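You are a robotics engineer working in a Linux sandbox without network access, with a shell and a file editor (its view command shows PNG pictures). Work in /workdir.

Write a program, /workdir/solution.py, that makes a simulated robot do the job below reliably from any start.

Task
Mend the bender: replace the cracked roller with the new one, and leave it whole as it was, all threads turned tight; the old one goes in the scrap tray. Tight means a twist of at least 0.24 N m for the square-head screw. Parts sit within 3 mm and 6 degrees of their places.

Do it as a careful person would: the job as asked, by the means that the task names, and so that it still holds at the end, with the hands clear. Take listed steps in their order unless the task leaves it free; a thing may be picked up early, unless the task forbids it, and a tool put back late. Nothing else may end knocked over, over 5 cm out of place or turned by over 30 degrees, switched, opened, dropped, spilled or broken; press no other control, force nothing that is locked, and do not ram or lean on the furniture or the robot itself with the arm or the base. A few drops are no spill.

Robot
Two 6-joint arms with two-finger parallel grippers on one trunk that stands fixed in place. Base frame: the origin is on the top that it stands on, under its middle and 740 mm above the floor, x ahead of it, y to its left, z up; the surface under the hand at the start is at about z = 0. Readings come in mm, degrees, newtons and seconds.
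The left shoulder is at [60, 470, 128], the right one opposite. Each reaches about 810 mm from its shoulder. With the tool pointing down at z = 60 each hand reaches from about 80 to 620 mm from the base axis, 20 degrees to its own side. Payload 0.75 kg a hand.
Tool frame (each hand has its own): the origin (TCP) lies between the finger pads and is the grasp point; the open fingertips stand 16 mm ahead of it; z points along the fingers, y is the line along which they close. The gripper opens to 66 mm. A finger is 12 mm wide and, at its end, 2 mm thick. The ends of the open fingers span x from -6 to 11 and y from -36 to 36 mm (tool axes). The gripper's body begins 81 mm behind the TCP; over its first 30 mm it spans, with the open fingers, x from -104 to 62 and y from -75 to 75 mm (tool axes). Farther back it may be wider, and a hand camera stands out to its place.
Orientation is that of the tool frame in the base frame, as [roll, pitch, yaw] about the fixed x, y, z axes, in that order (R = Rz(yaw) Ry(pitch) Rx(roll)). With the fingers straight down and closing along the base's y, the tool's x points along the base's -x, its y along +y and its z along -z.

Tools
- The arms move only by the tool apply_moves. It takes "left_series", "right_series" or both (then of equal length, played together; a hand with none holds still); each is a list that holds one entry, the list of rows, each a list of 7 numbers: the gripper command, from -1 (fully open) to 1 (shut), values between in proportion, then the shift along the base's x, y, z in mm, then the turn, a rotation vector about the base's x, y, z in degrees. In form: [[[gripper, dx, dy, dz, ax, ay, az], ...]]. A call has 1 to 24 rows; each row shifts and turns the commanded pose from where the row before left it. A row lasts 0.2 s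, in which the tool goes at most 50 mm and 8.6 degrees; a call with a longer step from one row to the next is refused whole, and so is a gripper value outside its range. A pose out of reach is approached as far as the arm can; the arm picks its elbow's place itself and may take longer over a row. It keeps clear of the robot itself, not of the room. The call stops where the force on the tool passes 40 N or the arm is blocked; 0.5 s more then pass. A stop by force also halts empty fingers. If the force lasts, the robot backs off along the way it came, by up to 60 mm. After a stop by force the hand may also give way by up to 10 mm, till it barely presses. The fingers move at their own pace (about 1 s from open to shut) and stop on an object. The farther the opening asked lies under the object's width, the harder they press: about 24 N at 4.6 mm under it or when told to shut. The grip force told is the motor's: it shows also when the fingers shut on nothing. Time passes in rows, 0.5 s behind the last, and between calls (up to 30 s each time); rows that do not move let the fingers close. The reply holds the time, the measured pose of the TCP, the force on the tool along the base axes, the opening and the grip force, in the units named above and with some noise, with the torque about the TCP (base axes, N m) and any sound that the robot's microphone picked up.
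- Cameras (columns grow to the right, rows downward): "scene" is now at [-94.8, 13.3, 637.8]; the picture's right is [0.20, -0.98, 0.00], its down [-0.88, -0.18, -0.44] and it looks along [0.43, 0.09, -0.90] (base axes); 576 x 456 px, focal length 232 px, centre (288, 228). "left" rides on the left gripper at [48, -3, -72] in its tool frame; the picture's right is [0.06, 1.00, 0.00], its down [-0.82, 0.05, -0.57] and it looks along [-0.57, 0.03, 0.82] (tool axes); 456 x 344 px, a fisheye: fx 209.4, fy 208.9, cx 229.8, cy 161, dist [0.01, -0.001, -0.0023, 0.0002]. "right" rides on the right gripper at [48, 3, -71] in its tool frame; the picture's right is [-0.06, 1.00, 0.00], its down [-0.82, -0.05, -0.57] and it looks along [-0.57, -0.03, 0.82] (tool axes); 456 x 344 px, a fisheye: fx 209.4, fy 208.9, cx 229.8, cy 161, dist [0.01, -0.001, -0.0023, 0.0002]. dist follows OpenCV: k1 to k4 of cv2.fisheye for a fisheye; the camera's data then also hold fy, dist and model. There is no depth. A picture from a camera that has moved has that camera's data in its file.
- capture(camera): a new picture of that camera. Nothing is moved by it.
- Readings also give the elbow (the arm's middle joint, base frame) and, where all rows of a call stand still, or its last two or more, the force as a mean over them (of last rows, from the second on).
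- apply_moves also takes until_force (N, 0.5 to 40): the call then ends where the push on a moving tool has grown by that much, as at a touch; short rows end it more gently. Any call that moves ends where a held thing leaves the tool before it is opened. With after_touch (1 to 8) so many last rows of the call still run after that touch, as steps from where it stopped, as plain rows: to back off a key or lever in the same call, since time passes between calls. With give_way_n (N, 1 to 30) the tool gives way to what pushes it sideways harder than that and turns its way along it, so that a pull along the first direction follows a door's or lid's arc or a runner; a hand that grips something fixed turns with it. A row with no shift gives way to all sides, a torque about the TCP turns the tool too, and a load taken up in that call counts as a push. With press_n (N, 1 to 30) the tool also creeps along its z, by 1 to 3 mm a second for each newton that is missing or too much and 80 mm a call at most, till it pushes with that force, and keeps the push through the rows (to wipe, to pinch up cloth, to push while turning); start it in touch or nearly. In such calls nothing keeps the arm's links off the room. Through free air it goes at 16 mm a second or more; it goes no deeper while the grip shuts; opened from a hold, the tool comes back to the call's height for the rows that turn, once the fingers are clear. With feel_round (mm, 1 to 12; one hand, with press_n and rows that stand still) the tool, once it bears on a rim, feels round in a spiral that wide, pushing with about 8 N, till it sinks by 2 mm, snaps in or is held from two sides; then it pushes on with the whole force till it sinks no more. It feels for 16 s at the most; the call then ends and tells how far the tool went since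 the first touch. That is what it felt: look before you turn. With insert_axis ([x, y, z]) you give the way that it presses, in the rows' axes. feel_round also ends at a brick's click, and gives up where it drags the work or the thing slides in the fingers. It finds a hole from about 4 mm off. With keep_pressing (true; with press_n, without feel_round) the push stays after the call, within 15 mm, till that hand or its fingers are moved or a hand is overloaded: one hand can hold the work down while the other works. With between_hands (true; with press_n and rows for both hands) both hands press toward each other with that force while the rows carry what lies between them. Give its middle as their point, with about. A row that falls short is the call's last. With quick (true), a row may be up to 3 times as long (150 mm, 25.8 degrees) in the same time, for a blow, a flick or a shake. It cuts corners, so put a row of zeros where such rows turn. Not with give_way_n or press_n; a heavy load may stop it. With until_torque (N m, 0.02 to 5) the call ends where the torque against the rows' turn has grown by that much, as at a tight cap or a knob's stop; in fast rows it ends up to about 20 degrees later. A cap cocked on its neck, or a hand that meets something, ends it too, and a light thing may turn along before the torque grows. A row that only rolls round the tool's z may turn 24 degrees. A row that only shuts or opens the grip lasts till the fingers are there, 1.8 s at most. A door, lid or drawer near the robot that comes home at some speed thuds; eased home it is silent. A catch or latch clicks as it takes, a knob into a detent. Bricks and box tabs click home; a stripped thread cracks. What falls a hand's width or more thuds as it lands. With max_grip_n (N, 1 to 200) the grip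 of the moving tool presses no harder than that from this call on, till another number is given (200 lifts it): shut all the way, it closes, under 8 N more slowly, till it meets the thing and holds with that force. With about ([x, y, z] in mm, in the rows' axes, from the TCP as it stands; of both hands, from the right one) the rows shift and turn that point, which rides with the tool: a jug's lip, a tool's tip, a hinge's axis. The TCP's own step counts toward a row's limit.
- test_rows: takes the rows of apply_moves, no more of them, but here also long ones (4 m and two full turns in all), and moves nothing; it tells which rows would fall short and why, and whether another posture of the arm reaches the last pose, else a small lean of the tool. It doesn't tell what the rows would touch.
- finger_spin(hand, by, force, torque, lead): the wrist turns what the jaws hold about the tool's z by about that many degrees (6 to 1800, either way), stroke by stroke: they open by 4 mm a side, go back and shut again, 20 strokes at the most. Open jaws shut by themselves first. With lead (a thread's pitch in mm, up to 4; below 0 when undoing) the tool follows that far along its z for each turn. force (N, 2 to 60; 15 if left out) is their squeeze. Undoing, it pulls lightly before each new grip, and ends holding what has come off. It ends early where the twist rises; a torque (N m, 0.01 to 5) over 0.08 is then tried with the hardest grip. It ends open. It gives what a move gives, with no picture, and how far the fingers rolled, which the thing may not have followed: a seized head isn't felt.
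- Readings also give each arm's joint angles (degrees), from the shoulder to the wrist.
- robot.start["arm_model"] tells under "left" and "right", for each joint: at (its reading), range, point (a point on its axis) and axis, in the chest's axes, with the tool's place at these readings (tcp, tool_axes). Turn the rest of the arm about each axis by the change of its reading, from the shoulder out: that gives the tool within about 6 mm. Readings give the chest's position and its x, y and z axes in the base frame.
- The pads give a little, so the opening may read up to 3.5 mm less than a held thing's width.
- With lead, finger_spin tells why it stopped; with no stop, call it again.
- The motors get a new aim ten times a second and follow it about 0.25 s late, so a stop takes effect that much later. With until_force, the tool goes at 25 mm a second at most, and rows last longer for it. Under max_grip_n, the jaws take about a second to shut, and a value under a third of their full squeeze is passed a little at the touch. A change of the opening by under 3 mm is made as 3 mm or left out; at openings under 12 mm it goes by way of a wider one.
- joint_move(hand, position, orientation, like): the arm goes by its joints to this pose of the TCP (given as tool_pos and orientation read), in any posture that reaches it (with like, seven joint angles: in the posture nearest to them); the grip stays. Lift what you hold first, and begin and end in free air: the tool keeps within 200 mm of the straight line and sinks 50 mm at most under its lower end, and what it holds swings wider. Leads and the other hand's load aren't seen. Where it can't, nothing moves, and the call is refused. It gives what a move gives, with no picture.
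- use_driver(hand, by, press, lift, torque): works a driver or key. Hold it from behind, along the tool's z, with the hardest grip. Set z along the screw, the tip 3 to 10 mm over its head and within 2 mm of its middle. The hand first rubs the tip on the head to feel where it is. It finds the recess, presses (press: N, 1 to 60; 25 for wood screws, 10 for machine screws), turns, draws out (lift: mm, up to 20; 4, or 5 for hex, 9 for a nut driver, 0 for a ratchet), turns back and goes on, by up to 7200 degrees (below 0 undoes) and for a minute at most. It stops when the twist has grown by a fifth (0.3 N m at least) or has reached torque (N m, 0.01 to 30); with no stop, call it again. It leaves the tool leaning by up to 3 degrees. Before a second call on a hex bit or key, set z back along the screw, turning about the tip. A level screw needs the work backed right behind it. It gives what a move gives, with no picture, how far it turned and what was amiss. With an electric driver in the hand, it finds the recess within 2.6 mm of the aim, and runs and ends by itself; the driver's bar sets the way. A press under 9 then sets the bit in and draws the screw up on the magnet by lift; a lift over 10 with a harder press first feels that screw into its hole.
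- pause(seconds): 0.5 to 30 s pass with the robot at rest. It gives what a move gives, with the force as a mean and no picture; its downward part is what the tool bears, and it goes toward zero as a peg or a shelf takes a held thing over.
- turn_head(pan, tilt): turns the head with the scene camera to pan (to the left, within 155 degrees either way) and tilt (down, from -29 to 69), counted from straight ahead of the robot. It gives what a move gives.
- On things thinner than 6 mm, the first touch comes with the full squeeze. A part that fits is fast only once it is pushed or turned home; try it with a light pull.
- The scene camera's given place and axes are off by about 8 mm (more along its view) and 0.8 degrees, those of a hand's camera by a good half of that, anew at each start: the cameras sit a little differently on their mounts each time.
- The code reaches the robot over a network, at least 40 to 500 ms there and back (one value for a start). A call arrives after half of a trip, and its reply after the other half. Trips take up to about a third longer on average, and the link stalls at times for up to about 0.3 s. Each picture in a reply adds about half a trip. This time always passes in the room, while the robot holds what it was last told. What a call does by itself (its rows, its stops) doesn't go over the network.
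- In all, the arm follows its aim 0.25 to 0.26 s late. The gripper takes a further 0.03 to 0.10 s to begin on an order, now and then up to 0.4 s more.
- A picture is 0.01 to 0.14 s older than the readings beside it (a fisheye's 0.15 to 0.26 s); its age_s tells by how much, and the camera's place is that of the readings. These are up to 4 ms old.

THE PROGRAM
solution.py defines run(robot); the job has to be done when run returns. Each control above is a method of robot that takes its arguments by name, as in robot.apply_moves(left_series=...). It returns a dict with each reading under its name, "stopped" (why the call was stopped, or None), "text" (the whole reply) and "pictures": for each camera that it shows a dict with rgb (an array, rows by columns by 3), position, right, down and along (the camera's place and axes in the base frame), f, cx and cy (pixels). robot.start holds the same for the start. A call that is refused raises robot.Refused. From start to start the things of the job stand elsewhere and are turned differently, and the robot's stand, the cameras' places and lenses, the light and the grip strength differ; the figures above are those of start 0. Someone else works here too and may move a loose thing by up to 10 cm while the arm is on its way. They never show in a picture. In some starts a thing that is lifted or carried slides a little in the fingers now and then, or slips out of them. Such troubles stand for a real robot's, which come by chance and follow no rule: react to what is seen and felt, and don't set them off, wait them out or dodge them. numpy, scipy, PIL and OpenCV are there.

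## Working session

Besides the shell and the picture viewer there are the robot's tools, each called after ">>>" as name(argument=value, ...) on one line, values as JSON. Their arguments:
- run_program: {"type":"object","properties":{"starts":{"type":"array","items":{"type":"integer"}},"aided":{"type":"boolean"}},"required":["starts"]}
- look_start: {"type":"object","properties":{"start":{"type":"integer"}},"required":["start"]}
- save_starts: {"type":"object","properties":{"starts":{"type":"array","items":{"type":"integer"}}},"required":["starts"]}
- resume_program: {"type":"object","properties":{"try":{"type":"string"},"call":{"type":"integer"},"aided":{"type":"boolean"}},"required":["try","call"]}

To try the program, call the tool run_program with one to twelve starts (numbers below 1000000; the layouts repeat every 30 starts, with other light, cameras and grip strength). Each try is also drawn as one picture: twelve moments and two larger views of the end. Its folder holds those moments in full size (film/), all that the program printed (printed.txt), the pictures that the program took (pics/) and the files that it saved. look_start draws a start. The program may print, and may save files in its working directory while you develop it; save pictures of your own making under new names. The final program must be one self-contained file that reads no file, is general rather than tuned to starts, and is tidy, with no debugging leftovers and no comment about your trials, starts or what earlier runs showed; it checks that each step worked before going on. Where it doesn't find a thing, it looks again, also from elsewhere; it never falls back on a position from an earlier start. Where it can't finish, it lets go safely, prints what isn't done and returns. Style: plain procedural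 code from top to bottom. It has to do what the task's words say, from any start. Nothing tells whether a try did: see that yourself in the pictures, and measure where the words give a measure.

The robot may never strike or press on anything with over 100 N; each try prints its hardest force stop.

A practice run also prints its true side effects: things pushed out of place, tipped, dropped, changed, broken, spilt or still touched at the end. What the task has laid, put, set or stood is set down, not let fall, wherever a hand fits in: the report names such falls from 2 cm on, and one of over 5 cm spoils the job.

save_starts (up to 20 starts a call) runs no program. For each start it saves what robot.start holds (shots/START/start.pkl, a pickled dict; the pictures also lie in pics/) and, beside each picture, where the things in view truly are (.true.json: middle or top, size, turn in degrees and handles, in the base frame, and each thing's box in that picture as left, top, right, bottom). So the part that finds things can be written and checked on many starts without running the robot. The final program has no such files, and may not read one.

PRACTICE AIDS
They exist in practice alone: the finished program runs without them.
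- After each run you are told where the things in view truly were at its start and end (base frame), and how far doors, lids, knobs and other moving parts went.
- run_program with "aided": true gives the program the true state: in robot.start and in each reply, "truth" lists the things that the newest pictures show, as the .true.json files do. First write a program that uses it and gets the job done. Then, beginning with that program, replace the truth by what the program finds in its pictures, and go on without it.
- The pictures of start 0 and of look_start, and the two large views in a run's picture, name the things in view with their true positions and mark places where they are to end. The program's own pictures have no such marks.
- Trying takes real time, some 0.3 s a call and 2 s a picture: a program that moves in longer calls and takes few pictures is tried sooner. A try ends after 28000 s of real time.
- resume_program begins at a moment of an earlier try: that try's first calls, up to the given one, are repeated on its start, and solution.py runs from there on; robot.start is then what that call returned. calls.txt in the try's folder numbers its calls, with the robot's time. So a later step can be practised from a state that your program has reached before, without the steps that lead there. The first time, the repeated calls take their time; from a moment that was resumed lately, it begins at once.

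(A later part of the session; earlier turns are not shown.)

>>> run_program(starts=[2021,2022,2023,2024,2025,2026,2027,2028,2029], aided=false)

```text
start 2021: the program ran to its end; ended at 552 s after 378 calls; force stops 0; side effects: none; picture: runs/064_start2021/film.png
truly, at the start (base frame, mm): new roller middle [96.0, -48.0, 11.0], turned -133.0 degrees; bending lever middle [305.0, 50.0, 32.0], turned -90.0 degrees; cover disc middle [305.0, 145.0, 51.0], turned -90.0 degrees; square-head screw middle [305.0, 145.0, 55.0], turned -90.0 degrees; cracked roller middle [305.0, 145.0, 23.0], turned -90.0 degrees; bender scrap top [384.0, 388.0, 4.0], turned -111.0 degrees; box key middle [377.0, -157.0, 63.0], turned -80.0 degrees; key stand middle [377.0, -157.0, 14.0], turned -80.0 degrees; scrap tray middle [384.0, 388.0, 18.0], turned -111.0 degrees; leaflet middle [639.0, -36.0, 133.0], turned -92.0 degrees
truly, at the end (base frame, mm): new roller middle [305.0, 145.0, 23.0], turned -88.0 degrees; bending lever middle [305.0, 50.0, 32.0], turned -90.0 degrees; cover disc middle [305.0, 144.0, 51.0], turned -88.0 degrees; square-head screw middle [305.0, 145.0, 55.0], turned -14.0 degrees; cracked roller middle [394.0, 383.0, 15.0], turned -80.0 degrees; bender scrap top [384.0, 388.0, 4.0], turned -111.0 degrees; scrap tray middle [384.0, 388.0, 18.0], turned -111.0 degrees; box key middle [377.0, -157.0, 63.0], turned -80.0 degrees; key stand middle [377.0, -157.0, 14.0], turned -80.0 degrees
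The screw was twisted with 0.34 N m.
The screw was twisted with 0.29 N m.
The screw was twisted with 0.33 N m.
The bender is mended.

start 2022: the program ran to its end; ended at 625 s after 442 calls; force stops 0; side effects: none; picture: runs/064_start2022/film.png
truly, at the start (base frame, mm): new roller middle [39.0, -188.0, 11.0], turned 19.0 degrees; bending lever middle [255.0, -100.0, 32.0], turned -90.0 degrees; cover disc middle [255.0, -5.0, 51.0], turned -90.0 degrees; square-head screw middle [255.0, -5.0, 55.0], turned -90.0 degrees; cracked roller middle [255.0, -5.0, 23.0], turned -90.0 degrees; bender scrap top [224.0, 222.0, 4.0], turned -109.0 degrees; box key middle [371.0, -332.0, 63.0], turned -57.0 degrees; key stand middle [371.0, -332.0, 14.0], turned -57.0 degrees; scrap tray middle [224.0, 222.0, 18.0], turned -109.0 degrees; leaflet middle [599.0, 23.0, 133.0], turned -94.0 degrees
truly, at the end (base frame, mm): new roller middle [255.0, -5.0, 23.0], turned -88.0 degrees; bending lever middle [254.0, -100.0, 32.0], turned -90.0 degrees; cover disc middle [255.0, -4.0, 51.0], turned -91.0 degrees; square-head screw middle [255.0, -5.0, 55.0], turned -16.0 degrees; cracked roller middle [231.0, 217.0, 15.0], turned -88.0 degrees; bender scrap top [224.0, 221.0, 4.0], turned -109.0 degrees; box key middle [371.0, -332.0, 63.0], turned -57.0 degrees; key stand middle [371.0, -332.0, 14.0], turned -57.0 degrees; scrap tray middle [224.0, 221.0, 18.0], turned -109.0 degrees
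Setback: the left jaws stand at 0.8 mm instead of 49.8 mm.
Setback: the left jaws stand at 3.9 mm instead of 49.8 mm.
Setback: the left jaws stand at 0.0 mm instead of 49.8 mm.
Setback: the left jaws stand at 0.0 mm instead of 49.8 mm.
The screw was twisted with 0.43 N m.
The bender is mended.

start 2023: the program ran to its end; ended at 696 s after 395 calls; force stops 0; side effects: none; picture: runs/064_start2023/film.png
truly, at the start (base frame, mm): new roller middle [122.0, 28.0, 11.0], turned 46.0 degrees; bending lever middle [255.0, -50.0, 32.0], turned -90.0 degrees; cover disc middle [255.0, 45.0, 51.0], turned -90.0 degrees; square-head screw middle [255.0, 45.0, 55.0], turned -90.0 degrees; cracked roller middle [255.0, 45.0, 23.0], turned -90.0 degrees; bender scrap top [234.0, 234.0, 4.0], turned -88.0 degrees; box key middle [323.0, -241.0, 63.0], turned -77.0 degrees; scrap tray middle [234.0, 234.0, 18.0], turned -88.0 degrees; key stand middle [323.0, -241.0, 14.0], turned -77.0 degrees; leaflet middle [566.0, 56.0, 133.0], turned -98.0 degrees
truly, at the end (base frame, mm): new roller middle [255.0, 44.0, 23.0], turned 91.0 degrees; bending lever middle [254.0, -50.0, 32.0], turned -90.0 degrees; cover disc middle [255.0, 46.0, 51.0], turned -90.0 degrees; square-head screw middle [255.0, 45.0, 55.0], turned -15.0 degrees; cracked roller middle [243.0, 235.0, 15.0], turned -30.0 degrees; bender scrap top [234.0, 234.0, 4.0], turned -88.0 degrees; box key middle [323.0, -241.0, 63.0], turned -77.0 degrees; scrap tray middle [234.0, 234.0, 18.0], turned -88.0 degrees; key stand middle [323.0, -241.0, 14.0], turned -77.0 degrees
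Setback: the left jaws stand at 0.0 mm instead of 49.8 mm.
The screw was twisted with 0.35 N m.
The screw was twisted with 0.38 N m.
The bender is mended.

start 2024: the program ran to its end; ended at 493 s after 330 calls; force stops 0; side effects: none; picture: runs/064_start2024/film.png
truly, at the start (base frame, mm): new roller middle [207.0, -261.0, 11.0], turned 39.0 degrees; bending lever middle [205.0, -50.0, 32.0], turned -90.0 degrees; cover disc middle [205.0, 45.0, 51.0], turned -90.0 degrees; square-head screw middle [205.0, 45.0, 55.0], turned -90.0 degrees; cracked roller middle [205.0, 45.0, 23.0], turned -90.0 degrees; bender scrap top [229.0, 317.0, 4.0], turned -80.0 degrees; box key middle [361.0, -253.0, 63.0], turned -69.0 degrees; key stand middle [361.0, -253.0, 14.0], turned -69.0 degrees; scrap tray middle [229.0, 317.0, 18.0], turned -80.0 degrees; leaflet middle [532.0, 31.0, 133.0], turned -93.0 degrees
truly, at the end (base frame, mm): new roller middle [205.0, 45.0, 23.0], turned 114.0 degrees; bending lever middle [204.0, -50.0, 32.0], turned -91.0 degrees; cover disc middle [205.0, 46.0, 51.0], turned -90.0 degrees; square-head screw middle [205.0, 45.0, 55.0], turned -16.0 degrees; cracked roller middle [234.0, 308.0, 15.0], turned -96.0 degrees; bender scrap top [229.0, 317.0, 4.0], turned -80.0 degrees; scrap tray middle [229.0, 317.0, 18.0], turned -80.0 degrees; box key middle [361.0, -253.0, 63.0], turned -69.0 degrees; key stand middle [361.0, -253.0, 14.0], turned -69.0 degrees
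The screw was twisted with 0.47 N m.
The bender is mended.

start 2025: the program ran to its end; ended at 647 s after 433 calls; force stops 0; side effects: none; picture: runs/064_start2025/film.png
truly, at the start (base frame, mm): new roller middle [299.0, -274.0, 11.0], turned 122.0 degrees; bending lever middle [305.0, -50.0, 32.0], turned -90.0 degrees; cover disc middle [305.0, 45.0, 51.0], turned -90.0 degrees; square-head screw middle [305.0, 45.0, 55.0], turned -90.0 degrees; cracked roller middle [305.0, 45.0, 23.0], turned -90.0 degrees; bender scrap top [411.0, 309.0, 4.0], turned -71.0 degrees; box key middle [408.0, -300.0, 63.0], turned -78.0 degrees; key stand middle [408.0, -300.0, 14.0], turned -78.0 degrees; scrap tray middle [411.0, 309.0, 18.0], turned -71.0 degrees; leaflet middle [612.0, -133.0, 133.0], turned -85.0 degrees
truly, at the end (base frame, mm): new roller middle [305.0, 45.0, 23.0], turned 32.0 degrees; bending lever middle [305.0, -50.0, 32.0], turned -90.0 degrees; cover disc middle [305.0, 46.0, 51.0], turned -89.0 degrees; square-head screw middle [305.0, 45.0, 55.0], turned -27.0 degrees; cracked roller middle [422.0, 303.0, 15.0], turned 140.0 degrees; bender scrap top [411.0, 309.0, 4.0], turned -71.0 degrees; box key middle [408.0, -300.0, 63.0], turned -78.0 degrees; key stand middle [408.0, -300.0, 14.0], turned -78.0 degrees; scrap tray middle [411.0, 309.0, 18.0], turned -71.0 degrees
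Setback: the jaws are not on the flats of the screw's head.
The screw was twisted with 0.36 N m.
The screw was twisted with 0.38 N m.
The bender is mended.

start 2026: the program ran to its end; ended at 686 s after 377 calls; force stops 0; side effects: none; picture: runs/064_start2026/film.png
truly, at the start (base frame, mm): new roller middle [179.0, -231.0, 11.0], turned -111.0 degrees; bending lever middle [255.0, 0.0, 32.0], turned -90.0 degrees; cover disc middle [255.0, 95.0, 51.0], turned -90.0 degrees; square-head screw middle [255.0, 95.0, 55.0], turned -90.0 degrees; cracked roller middle [255.0, 95.0, 23.0], turned -90.0 degrees; bender scrap top [192.0, 299.0, 4.0], turned -85.0 degrees; leaflet middle [540.0, -20.0, 133.0], turned -94.0 degrees; box key middle [298.0, -261.0, 63.0], turned -95.0 degrees; scrap tray middle [192.0, 299.0, 18.0], turned -85.0 degrees; key stand middle [298.0, -261.0, 14.0], turned -95.0 degrees
truly, at the end (base frame, mm): new roller middle [255.0, 95.0, 23.0], turned -38.0 degrees; bending lever middle [255.0, 0.0, 32.0], turned -90.0 degrees; cover disc middle [254.0, 94.0, 51.0], turned -90.0 degrees; square-head screw middle [255.0, 95.0, 55.0], turned -16.0 degrees; cracked roller middle [203.0, 302.0, 15.0], turned -100.0 degrees; bender scrap top [192.0, 299.0, 4.0], turned -85.0 degrees; box key middle [298.0, -261.0, 63.0], turned -95.0 degrees; scrap tray middle [192.0, 299.0, 18.0], turned -85.0 degrees; key stand middle [298.0, -261.0, 14.0], turned -95.0 degrees
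The screw was twisted with 0.42 N m.
The bender is mended.

start 2027: the program ran to its end; ended at 634 s after 399 calls; force stops 0; side effects: none; picture: runs/064_start2027/film.png
truly, at the start (base frame, mm): new roller middle [113.0, -201.0, 11.0], turned 116.0 degrees; bending lever middle [255.0, -100.0, 32.0], turned -90.0 degrees; cover disc middle [255.0, -5.0, 51.0], turned -90.0 degrees; square-head screw middle [255.0, -5.0, 55.0], turned -90.0 degrees; cracked roller middle [255.0, -5.0, 23.0], turned -90.0 degrees; bender scrap top [187.0, 172.0, 4.0], turned -88.0 degrees; box key middle [304.0, -377.0, 63.0], turned -52.0 degrees; leaflet middle [564.0, 26.0, 133.0], turned -95.0 degrees; key stand middle [304.0, -377.0, 14.0], turned -52.0 degrees; scrap tray middle [187.0, 172.0, 18.0], turned -88.0 degrees
truly, at the end (base frame, mm): new roller middle [255.0, -4.0, 23.0], turned 149.0 degrees; bending lever middle [255.0, -100.0, 32.0], turned -90.0 degrees; cover disc middle [255.0, -4.0, 51.0], turned -85.0 degrees; square-head screw middle [255.0, -5.0, 55.0], turned -29.0 degrees; cracked roller middle [195.0, 171.0, 15.0], turned -105.0 degrees; bender scrap top [187.0, 172.0, 4.0], turned -88.0 degrees; box key middle [304.0, -377.0, 63.0], turned -52.0 degrees; key stand middle [304.0, -377.0, 14.0], turned -52.0 degrees; scrap tray middle [187.0, 172.0, 18.0], turned -88.0 degrees
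Setback: the right jaws stand at 15.7 mm instead of 10.8 mm.
Setback: the right jaws stand at 15.7 mm instead of 10.8 mm.
Setback: the right jaws stand at 15.4 mm instead of 10.8 mm.
Setback: the right jaws stand at 15.7 mm instead of 10.8 mm.
The screw was twisted with 0.46 N m.
The bender is mended.

start 2028: the program ran to its end; ended at 708 s after 552 calls; force stops 0; side effects: none; picture: runs/064_start2028/film.png
truly, at the start (base frame, mm): new roller middle [191.0, -231.0, 11.0], turned -157.0 degrees; bending lever middle [255.0, 0.0, 32.0], turned -90.0 degrees; cover disc middle [255.0, 95.0, 51.0], turned -90.0 degrees; square-head screw middle [255.0, 95.0, 55.0], turned -90.0 degrees; cracked roller middle [255.0, 95.0, 23.0], turned -90.0 degrees; bender scrap top [248.0, 329.0, 4.0], turned -54.0 degrees; box key middle [344.0, -227.0, 63.0], turned -57.0 degrees; key stand middle [344.0, -227.0, 14.0], turned -57.0 degrees; scrap tray middle [248.0, 329.0, 18.0], turned -54.0 degrees; leaflet middle [577.0, 113.0, 133.0], turned -86.0 degrees
truly, at the end (base frame, mm): new roller middle [191.0, -231.0, 11.0], turned -157.0 degrees; bending lever middle [279.0, -2.0, 32.0], turned -119.0 degrees; cover disc middle [325.0, 81.0, 49.0], turned -119.0 degrees; square-head screw middle [325.0, 81.0, 53.0], turned -28.0 degrees; cracked roller middle [232.0, 112.0, 38.0], turned -122.0 degrees; bender scrap top [248.0, 329.0, 4.0], turned -54.0 degrees; scrap tray middle [248.0, 329.0, 18.0], turned -54.0 degrees; box key middle [344.0, -227.0, 63.0], turned -57.0 degrees; key stand middle [344.0, -227.0, 14.0], turned -57.0 degrees
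Setback: the left jaws stand at 0.0 mm instead of 49.8 mm.
Setback: no grip is found on the old roller.
Setback: no grip is found on the old roller.
Setback: no grip is found on the old roller.
Setback: no grip is found on the old roller.
Setback: no grip is found on the old roller.
Setback: no grip is found on the old roller.
Setback: no grip is found on the old roller.
Setback: no grip is found on the old roller.
Setback: no grip is found on the old roller.
Setback: no grip is found on the old roller.
Setback: no grip is found on the old roller.
Not done: put the cracked roller in the scrap tray; fit the new roller; put the lever back; run the screw in; tighten the screw.

start 2029: the program ran to its end; ended at 594 s after 341 calls; force stops 0; side effects: none; picture: runs/064_start2029/film.png
truly, at the start (base frame, mm): new roller middle [295.0, -231.0, 11.0], turned -179.0 degrees; bending lever middle [305.0, -50.0, 32.0], turned -90.0 degrees; cover disc middle [305.0, 45.0, 51.0], turned -90.0 degrees; square-head screw middle [305.0, 45.0, 55.0], turned -90.0 degrees; cracked roller middle [305.0, 45.0, 23.0], turned -90.0 degrees; bender scrap top [421.0, 279.0, 4.0], turned -91.0 degrees; box key middle [404.0, -265.0, 63.0], turned -112.0 degrees; key stand middle [404.0, -265.0, 14.0], turned -112.0 degrees; scrap tray middle [421.0, 279.0, 18.0], turned -91.0 degrees; leaflet middle [633.0, 26.0, 133.0], turned -93.0 degrees
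truly, at the end (base frame, mm): new roller middle [305.0, 45.0, 23.0], turned -59.0 degrees; bending lever middle [305.0, -50.0, 32.0], turned -90.0 degrees; cover disc middle [305.0, 46.0, 51.0], turned -82.0 degrees; square-head screw middle [305.0, 45.0, 55.0], turned -32.0 degrees; cracked roller middle [441.0, 284.0, 15.0], turned 121.0 degrees; bender scrap top [421.0, 279.0, 4.0], turned -91.0 degrees; box key middle [404.0, -265.0, 63.0], turned -112.0 degrees; key stand middle [404.0, -265.0, 14.0], turned -112.0 degrees; scrap tray middle [421.0, 279.0, 18.0], turned -91.0 degrees
The screw was twisted with 0.47 N m.
The bender is mended.
```

```bash
cd /workdir && sed -n 520,1040p solution.py
```

```text
        good = height > 0.04
        if good.sum() < 20:
            return camera, 0
        seen = (pixels + distance[:, None] * directions)[good]

        def misses(values):
            return ((project(picture, carry(plate_in_camera(values), points[good])) - seen) * directions[good]).sum(1)

        values, miss = fit(misses, values, reach / 5, [10, 10, 10, 4, 4, 4])
    return np.linalg.inv(plate_in_camera(values)), int((np.abs(miss) < 0.6).sum())


def find_camera(picture, guess, search):
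    """The camera's pose in the plate's axes, from a guess that is good to a few pixels or, with search, rough."""
    starts = [guess]
    if search:
        starts += [guess @ frame(turn=(a, b, c)) for a in (-6, 0, 6) for b in (-6, 0, 6) for c in (-4, 4)]
    camera = max((fit_plate(picture, start, (14, 8, 4) if search else (8, 4)) for start in starts), key=lambda f: f[1])[0]
    return fit_plate(picture, camera, (3, 2, 2))


# ---------------------------------------------------------------- searching a picture

PLATE_PATTERN = [("blue", PLATE, 2), ("blue", (-90, 90, -205, 105), -1), ("red", (-30, 30, -230, -150), 2),
                 ("yellow", (-35, 35, -35, 35), 2)]
TRAY_PATTERN = [("red", (-75, 75, -60, 60), 2), ("red", (-100, 100, -85, 85), -1), ("wood", (-75, 75, -60, 60), -1)]
RUST_PATTERN = [("rust", (-21, 21, -21, 21), 1.5), ("rust", (-36, 36, -36, 36), -0.5)]
DISC_PATTERN = [("yellow", (-19, 19, -19, 19), 1)]
KEY_PATTERN = [("yellow", (-43, 43, -15, 15), 1.5), ("yellow", (-58, 58, -30, 30), -0.5)]
LEVER_PATTERN = [("red", (-10, 10, -210, -136), 2), ("red", (-24, 24, -230, -115), -1), ("steel", (-10, 10, -134, -20), 0.2),
                 ("wood", (-10, 10, -210, 20), -0.3), ("blue", (-10, 10, -210, 20), -0.3), ("yellow", (-16, 16, -14, 26), 0.6)]
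SCENE_PATTERNS = {"bench": (PLATE_PATTERN, 12, range(0, 360, 3), 0.5), "tray": (TRAY_PATTERN, 22, range(0, 180, 5), 0.45),
                  "key": (KEY_PATTERN, 108, range(0, 180, 15), 0.42), "old": (RUST_PATTERN, 24, [0], 0.35),
                  "lever": (LEVER_PATTERN, 44, range(0, 360, 3), 0.7)}


def ramp(values, low, high):
    return np.clip((values - low) / (high - low), 0, 1)


def tints(rgb):
    """How much each pixel looks like each of the materials, from 0 to 1."""
    logs = np.log(rgb + 10)
    warm, sunny = logs[..., 0] - logs[..., 1], logs[..., 1] - logs[..., 2]
    red, yellow = ramp(warm - sunny, 0.3, 0.55), ramp(sunny - warm, 0.25, 0.45)
    shares = {"red": red, "yellow": yellow, "blue": ramp(-warm - sunny, 0.15, 0.3),
              "steel": ramp(np.abs(warm + sunny), 0.28, 0.12), "rust": ramp(warm, 0.3, 0.45) * (1 - red) * (1 - yellow),
              "wood": ramp(warm + sunny, 0.15, 0.3) * ramp(warm, 0.4, 0.3) * (1 - yellow)}
    return {name: np.nan_to_num(share).astype(np.float32) for name, share in shares.items()}


def shifted(image, offset):
    """The image's values so many cells farther on."""
    return cv2.warpAffine(image, np.float32([[1, 0, -offset[1]], [0, 1, -offset[0]]]), image.shape[::-1])


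def best_match(picture, middle, half, step, pattern, headings, within=np.inf):
    """Where a pattern of coloured boxes fits best: its pose at z = 0, and its score by the first box's area."""
    grid, rgb = plan_view(picture, middle, half, step)
    shares, too_far = tints(rgb), np.linalg.norm(grid - middle, axis=-1) > within
    centre, options = half // step, []
    for heading in headings:
        turn, score = cv2.getRotationMatrix2D((centre, centre), -heading, 1.0), -1e9 * too_far
        for tint, (x0, x1, y0, y1), weight in pattern:
            size = (int((y1 - y0) / step) | 1, int((x1 - x0) / step) | 1)
            means = cv2.blur(cv2.warpAffine(shares[tint], turn, shares[tint].shape), size)
            score += weight * (x1 - x0) * (y1 - y0) * shifted(means, np.array([x0 + x1, y0 + y1]) / 2 / step)
        place = step * (np.array(np.unravel_index(score.argmax(), score.shape)) - centre)
        options.append((frame((*middle[:2], 0), (0, 0, heading)) @ frame((*place, 0)), score.max()))
    pose, score = max(options, key=lambda option: option[1])
    return pose, score / np.diff(pattern[0][1])[[0, 2]].prod()


def best_ring(picture, middle, half, step, tint):
    """Where a roller's face of this tint fits best on the level plane through middle, and its score."""
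    grid, rgb = plan_view(picture, middle, half, step)
    share, (along_x, along_y) = tints(rgb)[tint], np.gradient(np.log(rgb + 20), axis=(0, 1))
    rays, edges, face = outward(np.arange(0.0, 360, 15)), 0.0, 0.0
    for ray in rays:
        edge = np.nan_to_num(ramp(np.linalg.norm(along_x * ray[0] + along_y * ray[1], axis=-1), 0, 0.16)).astype(np.float32)
        edges += sum(weight * shifted(edge, radius * ray / step) for radius, weight in ((25, 0.6), (11, 0.4), (18, -0.7)))
        face += shifted(share, 18 * ray / step)
    score = edges * face / len(rays) ** 2
    return grid.reshape(-1, 3)[score.argmax()], score.max()


# ---------------------------------------------------------------- fitting a part's outline

FINGER_SHAPE = [(-35.7, 8.8, -55.1), (-5.4, 0.9, 6.7), (0, 0, 16), (9, 0, 16), (19.9, 28.9, -45.6)]


def blank_fingers(picture, mount, width):
    """Blank out what the fingers hide and what lies outside the lens's circle."""
    hidden = np.zeros(picture["rgb"].shape[:2], np.uint8)
    for side in (-1, 1):
        outline = np.array(FINGER_SHAPE) + (0, width / 2, 0)
        corners = pixels_of(picture, mount, outline * (1, side, 1))
        border = [(corners[-1, 0] + side * 300, corners[-1, 1] - 40), (corners[0, 0] + side * 300, 500), (corners[0, 0], 500)]
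        cv2.fillPoly(hidden, [np.vstack([corners, border]).round().astype(np.int32)], 1)
    rows, columns = np.indices(hidden.shape)
    hidden[np.hypot(columns - hidden.shape[1] / 2, rows - hidden.shape[0] / 2) > 222] = 1
    return np.where(hidden[..., None], np.nan, picture["rgb"])


def circle_edges(radius, height, angles, middle=(0, 0)):
    """Points on a level circle and their outward normals; a radius below 0 makes it a hole."""
    normals = outward(np.array(angles, float))
    return radius * normals + (*middle, height), normals


def without_disc(picture, lever):
    """The picture with the disc blanked out, for in a glare it looks like the new roller."""
    rim = pixels_of(picture, picture["camera"], carry(lever, circle_edges(19, 54, range(0, 360, 30))[0]))
    hidden = cv2.fillPoly(np.zeros(picture["rgb"].shape[:2], np.uint8), [rim.round().astype(np.int32)], 1)
    return dict(picture, rgb=np.where(hidden[..., None], np.nan, picture["rgb"]))


def drop_to_foot(points, normals, eye, foot):
    """Turn a top's rim into the outline of the upright body: where the side shows, its foot is the edge."""
    points[((eye - points) * normals).sum(1) > 0, 2] = foot
    return points, normals


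def roller_outline(tint):
    return lambda eye: [(*circle_edges(25, 21.3, range(0, 360, 6)), tint), (*circle_edges(-11.3, 21.7, range(0, 360, 12)), tint)]


def disc_edges(eye, middle):
    points, normals = drop_to_foot(*circle_edges(19, 53.2, range(0, 360, 5), middle), eye, 46.8)
    clear = (unit(eye - points) * normals).sum(1) < 0.35        # the near side mirrors the dark lever
    return points[clear], normals[clear], "yellow"


def lever_outline(disc):
    """The lever's edges, with those of the disc that lies on its eye at this offset (or None)."""
    def sides(ys, height):
        return np.array([[(10.8 * side, y, height), (side, 0, 0)] for side in (-1, 1) for y in ys], float).transpose(1, 0, 2)

    def edges(eye):
        collar = np.array([[(x, -133.8, 40 + np.sqrt(110 - x * x)), (0, 1, 0)] for x in range(-8, 9)]).transpose(1, 0, 2)
        parts = [(*sides(range(-131, -26, 3), 44.8), "steel"), (*sides(range(-198, -138, 5), 40), "red"), (*collar, "red")]
        return parts if disc is None else parts + [disc_edges(eye, disc)]
    return edges


def find_edges(picture, pose, outline, reach):
    """The outline's points that show an edge nearby, those edges' pixels and directions, and how many points are in view."""
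    in_camera = np.linalg.inv(picture["camera"]) @ pose
    parts = outline(np.linalg.inv(in_camera)[:3, 3])
    points, normals = (np.vstack([part[k] for part in parts]) for k in (0, 1))
    materials = np.concatenate([[part[2]] * len(part[0]) for part in parts])
    pixels, directions = across(picture, in_camera, points, np.cross(normals, UP), normals)
    distances, lines = profiles(picture["rgb"], pixels, directions, reach)
    share = sum(shares * (materials == name)[:, None] for name, shares in tints(lines).items())
    level = gaussian_filter1d(np.nan_to_num(lines.mean(-1), nan=100), 6, axis=1) + 30
    strength = np.linalg.norm(slope(lines), axis=-1) / level
    distance, height = peaks(distances, strength, np.roll(share, 8, 1) * (1 - 0.6 * np.roll(share, -8, 1)))
    good, in_view = height > 0.04, np.isfinite(strength[:, len(distances) // 2])
    return points[good], (pixels + distance[:, None] * directions)[good], directions[good], in_view.sum()


def fit_outline(pictures, guess, outline, pivot, spread):
    """Refine a part's pose on its edges; returns it and the share of the edges in view that agree.

    The spread tells how far it may shift and turn about the pivot, in its own axes."""
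    def pose_for(values):
        return guess @ frame(pivot + values[:3], values[3:]) @ frame(np.negative(pivot))

    def misses(values):
        pose = pose_for(values)
        return np.concatenate([((pixels_of(picture, picture["camera"], carry(pose, points)) - pixels) * directions).sum(1)
                               for picture, (points, pixels, directions, _) in zip(pictures, found)])

    values = np.zeros(6)
    for reach in (10, 7, 5, 3, 2, 2):
        found = [find_edges(picture, pose_for(values), outline, reach) for picture in pictures]
        values, miss = fit(misses, values, max(reach / 4, 0.6), spread)
    return pose_for(values), (np.abs(miss) < 0.9).sum() / max(30, sum(edges[3] for edges in found))


# ---------------------------------------------------------------- room for the hands

def block(pose, half_x, half_y, radius, top):
    """Something that stands on the table: a rounded rectangle and its height."""
    return frame(pose[:3, 3] * (1, 1, 0), (0, 0, heading_of(pose))), np.array([half_x, half_y]), radius, top


def obstacles(shop, without=()):
    bench, lever = shop.bench, shop.lever
    things = {
        "pole": [block(frame(), 0, 0, 22, 900), block(frame(), 0, 0, 50, 25)],
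        "plate": [block(bench @ frame((0, -50, 0)), 65, 130, 0, PLATE_TOP - 5), block(bench @ frame((0, -120, 0)), 25, 7, 0, 34),
                  block(bench @ frame((-46, 62, 0)), 8, 18, 0, 42), block(bench, 0, 0, 10, POST_TOP)],
        "lever": [block(lever @ frame((0, -106, 0)), 0, 106, 11, 51), block(lever, 0, 0, 22, 56), block(lever, 0, 0, 12, 76)],
        "tray": [block(shop.tray @ frame((x, y, 0)), 73 * (x == 0), 58 * (y == 0), 3, 35)
                 for x, y in ((73, 0), (-73, 0), (0, 58), (0, -58))],
        "key": [] if shop.key is None else [block(shop.key, 0, 0, 40, 28), block(shop.key, 32, 0, 16, 118)]}
    things.update({age: [block(pose, 0, 0, 25, pose[2, 3] + 22)] for age, pose in shop.rollers.items()})
    return [part for name, parts in things.items() if name not in without for part in parts]


def hand_points(width):
    """Points on the outside of the fingers, the rail, both cameras and the wrist, in the tool's axes."""
    fingers = [(x, side * (width / 2 + y), z) for side in (-1, 1)
               for xs, ys, z in (((-2, 8), (2,), TIP), ((-13, 14), (4, 16), -15), ((-25, 20), (8, 30), -45))
               for x in xs for y in ys]
    rail = [(x, y, -81) for x in (-28, 28) for y in range(-75, 76, 25)]
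    cameras = [(x, y, -81) for x in (-104, -78, -52) for y in (-25, 0, 25)] + [(62, 0, -60), (48, -14, -60), (48, 14, -60)]
    wrist = [40 * way + z * UP for way in outward(np.arange(0.0, 360, 90)) for z in (-115, -150, -185)]
    return np.array(fingers + rail + cameras + wrist, float)


def gaps_to(points, thing):
    pose, half, radius, _ = thing
    return np.linalg.norm(np.maximum(np.abs(carry(np.linalg.inv(pose), points)[..., :2]) - half, 0), axis=-1) - radius


def elbow_room(points, things):
    """The least sideways gap between these points and the things that reach up to them."""
    return min(np.where(points[:, 2] < thing[3] + 5, gaps_to(points, thing), 99).min() for thing in things)


def best_pose(shop, arms, poses, things):
    """Of these tool poses the one with the most room, and the arm for it; None if there is no room."""
    options = []
    for arm in arms:
        for pose in poses:
            joints = posture(arm, pose)
            if joints is not None and posture(arm, lifted(pose, 110 - pose[2, 3])) is not None:
                points = carry(pose, hand_points(OPENING))
                room = elbow_room(points, things)
                far_out = max(0.0, points[:, 0].max() - shop.bench[0, 3] - 130)
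                if room > 2:
                    options.append((min(room, 25) - 0.02 * abs(joints[5]) - 0.1 * far_out + 0.1 * min(joints[2], 60), arm, pose))
    return max(options, key=lambda option: option[0])[1:] if options else None


def clearing(poses, points, things):
    """How far each tool pose has to rise for these points to pass over the low things, and how they crowd the tall ones."""
    placed = np.einsum("nij,mj->nmi", poses[:, :3, :3], points) + poses[:, None, :3, 3]
    rises, crowding = np.maximum(0, PLATE_TOP + 8 - placed[..., 2].min(1)), 0.0
    for thing in things:
        gaps, top = gaps_to(placed, thing), thing[3]
        if top > CRUISE:
            crowding += np.maximum(0, 22 - gaps).sum()
        else:
            rises = np.maximum(rises, np.where(gaps < 20, top + 13 - placed[..., 2], 0).max(1))
    return rises, crowding


def low_way(arm, end, points, things):
    """Tool poses to just over the end, round the tall things and close over the low ones."""
    start = tool_pose(arm)
    count = 4 + int(max(level_gap(start, end) / 16, abs(sweep_turn(arm, start, end)) / 6))
    poses = sweep(arm, start, end, np.zeros((count, 3)))
    first, last = start[:3, 3].copy(), end[:3, 3].copy()
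    first[2] = last[2] = min(first[2], last[2])
    parts, options = np.linspace(0, 1, count)[:, None], []
    for bow in [(x, y, 0) for x in range(-160, 161, 40) for y in range(-160, 161, 40)]:
        poses[:, :3, 3] = first + (last - first) * parts + np.sin(np.pi * parts) * bow
        rises, crowding = clearing(poses, points, things)
        rises = (maximum_filter1d(rises, 3) - 14.0 * np.abs(np.arange(count) - np.arange(count)[:, None])).max(1)
        places = poses[:, :3, 3] + rises[:, None] * UP
        lengths = np.linalg.norm(np.diff(places, axis=0), axis=1)
        reach = np.linalg.norm((places - arm.points[1])[:, :2], axis=1) + 0.4 * np.maximum(places[:, 2] - 110, 0)
        strays = (reach > max(565, reach[0], reach[-1])) | (reach < 190) | (places[:, 0] > max(400, first[0], last[0]))
        options.append((lengths @ (1 + rises[1:] / 25) + 100 * crowding + 1e4 * strays.sum(), places))
    poses[:, :3, 3] = min(options, key=lambda option: option[0])[1]
    return list(poses)


# ---------------------------------------------------------------- looking for the things

PARKED = {"left": pointing_down((230, 400, 230), 180), "right": pointing_down((230, -400, 230), 180)}
HEAD_VIEWS = [(0, 66), (35, 62), (-35, 62), (0, 52)]
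HAND_VIEWS = [pointing_down((x, y, 210), heading) for x, heading in ((330, 0), (260, 180)) for y in (110, -110)]
CALLED = {"bench": "the bender", "lever": "the lever", "tray": "the scrap tray", "old": "the old roller", "new": "the new roller"}
TINTS = {"old": "rust", "new": "steel"}
STAR = np.vstack([np.zeros(3), outward(np.array([0.0, 180, 60, 240, 120, 300]))])       # a place, and ways to try from it


def park(arm):
    if level_gap(tool_pose(arm), PARKED[arm.name]) > 20:
        travel(arm, PARKED[arm.name])


def use(shop, arm):
    """Send the other arm out of the way."""
    for other in shop.arms:
        if other is not arm:
            park(other)
    return arm


def nearest_arm(shop, pose):
    return min(shop.arms, key=lambda arm: np.linalg.norm((arm.points[1] - pose[:3, 3])[:2]))


def spot(picture, name):
    """The rough pose of a thing anywhere on the table; None if the picture does not show it."""
    if name == "new":
        place, score = best_ring(picture, (50, 0, 22), 520, 2, "steel")
        return frame(place * (1, 1, 0)) if score > 0.48 else None
    pattern, height, headings, least = SCENE_PATTERNS[name]
    pose, score = best_match(picture, (220, 0, height), 540, 3, pattern, headings)
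    if name == "bench":
        pose = best_match(picture, carry(pose, height * UP), 220, 1, pattern, heading_of(pose) + np.arange(-4, 4.1, 0.5))[0]
    return pose if score > least else None


def spot_new_steel(picture, before):
    """The place where steel has turned up since an earlier picture; None if there is none."""
    (grid, now), (_, then) = (plan_view(view, (220, 0, 40), 420, 3) for view in (picture, before))
    gain = cv2.blur(tints(now)["steel"] - tints(then)["steel"], (11, 11))
    return frame(grid.reshape(-1, 3)[gain.argmax()] * (1, 1, 0)) if gain.max() > 0.25 else None


def hand_picture(shop, arm):
    """A picture of the hand's camera, once the arm has come to rest."""
    for _ in range(3):
        before = arm.read
        rest(arm)
        if np.linalg.norm((arm.read - before)[:3, 3]) < 1.0:
            break
    picture = take_picture(shop, arm.name)
    return dict(picture, rgb=blank_fingers(picture, arm.mount, arm.width), camera=tool_pose(arm) @ arm.mount)


def table_views(shop, with_hands):
    """One picture of the table after another: from the head, turned this way and that, then from the hands."""
    for arm in shop.arms:
        park(arm)
    for view in HEAD_VIEWS:
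        if view != shop.head:
            shop.robot.turn_head(pan=view[0], tilt=view[1])
            shop.robot.pause(seconds=0.5)
            shop.head = view
        picture = take_picture(shop, "scene")
        yield dict(picture, camera=moved(picture["camera"], shop.scene_error))
    for pose in HAND_VIEWS if with_hands else []:
        arm = use(shop, nearest_arm(shop, pose))
        set_jaws(arm, OPENING)
        travel(arm, pose)
        yield hand_picture(shop, arm)


def search_table(shop, name, needed=True):
    """The rough pose of a thing on the table; None if it is neither found nor needed."""
    for picture in table_views(shop, needed or name == "new"):
        pose = spot(without_disc(picture, shop.lever) if name == "new" else picture, name)
        if pose is not None:
            return pose
    if name == "new" and shop.backdrop:         # on its rim it shows no ring
        pose = spot_new_steel(next(table_views(shop, False)), shop.backdrop)
    if needed and pose is None:
        raise Trouble(f"no camera finds {CALLED[name]}")
    return pose


def look(shop, arm):
    """A picture of the hand's camera. Over the plate it also teaches the arm its joints' offsets."""
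    picture = hand_picture(shop, arm)
    tool = np.linalg.inv(shop.bench) @ tool_pose(arm)
    if abs(tool[0, 3]) < 85 and -195 < tool[1, 3] < 95:
        for search in (False, True) if arm.taught else (True,):
            camera, count = find_camera(picture, tool @ arm.mount, search)
            seen = camera @ np.linalg.inv(arm.mount)
            joints = inverse(arm, shop.bench @ seen, arm.joints + arm.offset)
            as_expected = arm.taught and np.linalg.norm((seen - tool)[:3, 3]) < 9
            if count >= (50 if as_expected else 100) and joints is not None:
                arm.offset, arm.taught = joints - arm.joints, True
                break
    picture["camera"] = tool_pose(arm) @ arm.mount
    return picture


def look_from(shop, arm, pose):
    """Look from this pose or, after a setback, from another side of it each time."""
    travel(arm, within_reach(arm, moved(pose, 20 * STAR[shop.setbacks % len(STAR)])))
    return look(shop, arm)


def see_roller(picture, age, near, half, heights, tilt):
    """The roller's pose, if it lies near this one at one of these heights above it; else None."""
    place, score = max((best_ring(picture, near[:3, 3] + (22 + height) * UP, half, 1, TINTS[age]) for height in heights),
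                       key=lambda ring: ring[1])
    guess = near.copy()
    guess[:3, 3] = place - 22 * near[:3, 2]
    pose, share = fit_outline([picture], guess, roller_outline(TINTS[age]), 22 * UP, (8, 8, 6, tilt, tilt, 0.01))
    return pose if score > 0.2 and share > 0.5 else None


def see_roller_on_rim(shop, picture, age, near):
    """The roller's pose, if it stands on its rim near this place, on the table or the plate; else None."""
    x, y, _ = carry(np.linalg.inv(shop.bench), near[:3, 3])
    floor = PLATE_TOP if PLATE[0] < x < PLATE[1] and PLATE[2] < y < PLATE[3] else 0.0
    pattern = [(TINTS[age], (-11, 11, -23, 23), 1.6), (TINTS[age], (-23, 23, -35, 35), -0.6)]
    middle, score = best_match(picture, carry(near, (floor + 36) * UP), 70, 1, pattern, range(0, 180, 5), 30)
    middle = lifted(middle, floor + 25)
    stands_free = elbow_room(middle[None, :3, 3], obstacles(shop, without=[age])) > 5
    return middle @ frame((-11, 0, 0), (0, 90, 0)) if score > 0.5 and stands_free else None


def see_tray(picture, near):
    pose, score = best_match(picture, carry(near, 33 * UP), 220, 2, TRAY_PATTERN, heading_of(near) + np.arange(-40, 41, 5))
    if score < 0.3:
        raise Trouble("the scrap tray does not show under the hand")
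    return pose


def see_disc(picture, lever):
    """The disc's offset from the middle of the lever's eye; None if it does not lie there."""
    place, score = best_match(picture, carry(lever, 53 * UP), 44, 1, DISC_PATTERN, [0])
    guess = moved(lever, (place[:3, 3] - carry(lever, 53 * UP)) * (1, 1, 0))
    pose, share = fit_outline([picture], guess, lambda eye: [disc_edges(eye, (0, 0))], 53 * UP, (8, 8, 0.01, 0.01, 0.01, 0.01))
    return (np.linalg.inv(lever) @ pose)[:2, 3] if score > 0.3 and share > 0.4 else None


def see_lever(pictures, guess, disc, spread):
    pose, share = fit_outline(pictures, guess, lever_outline(disc), np.array([0, -64, 40]), spread)
    return pose if share > 0.5 else None


# ---------------------------------------------------------------- handling

POST_TOP = 47.0


def check_way(arm, stopped):
    if stopped:
        raise Trouble(f"the {arm.name} hand was stopped: {stopped}")


def check_grip(arm, width, stopped=None):
    if abs(arm.width - width) > 3.5:
        arm.held, arm.load = None, 0.0
        raise Trouble(f"the {arm.name} jaws stand at {arm.width} mm instead of {width} mm")
    check_way(arm, stopped)


def held_pose(arm):
    return tool_pose(arm) @ arm.held


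def put(arm, pose, stride=5.0):
    """Take the held part in a straight line to this pose."""
    return go(arm, pose @ np.linalg.inv(arm.held), stride)


def come_down(arm, grip):
    check_way(arm, go(arm, grip, 6.0))
    if tool_pose(arm)[2, 3] > grip[2, 3] + 6:
        raise Trouble(f"the {arm.name} fingers stand on something")


def let_go(arm, width, height=30.0):
    set_jaws(arm, width)
    arm.held, arm.load = None, 0.0
    go(arm, within_reach(arm, lifted(tool_pose(arm), height)), 8.0)


def free_hand(arm):
    """Lower what the hand holds till it rests, let go and rise."""
    if arm.held is not None:
        go(arm, lifted(tool_pose(arm), -held_pose(arm)[2, 3] - 4), 4.0, until_force=14)
    if arm.held is not None or tool_pose(arm)[2, 3] < 100:
        let_go(arm, min(OPENING, max(arm.width + 14, 44)), 45)


def line_up(arm, hover, mouth, width, see_held):
    """Bring the held part to this pose, judged by the lower end of its bore, which is so high above its origin.

    Returns what see_held gave last."""
    for _ in range(6):
        check_grip(arm, width, settle(arm, hover @ np.linalg.inv(arm.held)))
        seen = see_held()
        miss = carry(held_pose(arm), mouth * UP) - carry(hover, mouth * UP)
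        if np.linalg.norm(miss[:2]) < 1.0 and np.linalg.norm(turn_between(hover, held_pose(arm))) < 2.0:
            break
    return seen


# ---------------------------------------------------------------- getting to know the place

def survey(shop):
    """Find the bender, and measure each hand's camera and each arm's errors on its plate."""
    for arm in shop.arms:
        set_jaws(arm, OPENING)
        park(arm)
        rest(arm)
        seat = seat_camera(arm.name, [(take_picture(shop, arm.name), arm.width)])
        arm.mount, arm.taught = arm.mount if seat is None else seat, False
    shop.bench = search_table(shop, "bench")
    last = nearest_arm(shop, shop.bench)
    for trust, arm in zip((0.9, 0.5), sorted(shop.arms, key=lambda arm: arm is last)):
        near_end = min((shop.bench @ frame((0, y, 170)) for y in (0, -110)), key=lambda end: level_gap(end, PARKED[arm.name]))
        look_from(shop, use(shop, arm), pointing_down(near_end[:3, 3], 180))
        if not arm.taught:
            raise Trouble(f"the {arm.name} hand's camera does not make out the bender")
        error = trust * (arm.read - tool_pose(arm))[:3, 3] * (1, 1, 0)
        arm.offset = inverse(arm, moved(tool_pose(arm), error), arm.joints) - arm.joints
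        shop.bench, shop.scene_error = moved(shop.bench, error), shop.scene_error + error
    shop.lever, shop.rollers = shop.bench, {"old": lifted(shop.bench, PLATE_TOP)}
    return True


# ---------------------------------------------------------------- the screw

PITCH = 1.25
THREAD = 4.2 * 360          # degrees from tight to free
HEAD_WIDTH = 10.8           # what the jaws read on the square head's flats
TIGHT_GRIP = 77.5           # the TCP's height on the head of the tight screw
LOOSE_GRIP = 82.5           # and on the head of the loose one


def screw_grip(shop, heading, height, aside=0.5):
    return shop.bench @ pointing_down((0, 0, height), heading) @ frame((-aside, 0, 0))


def stroke_ends(shop, arm):
    """The least and the greatest heading over the screw that the wrist allows, a multiple of 90 degrees apart."""
```

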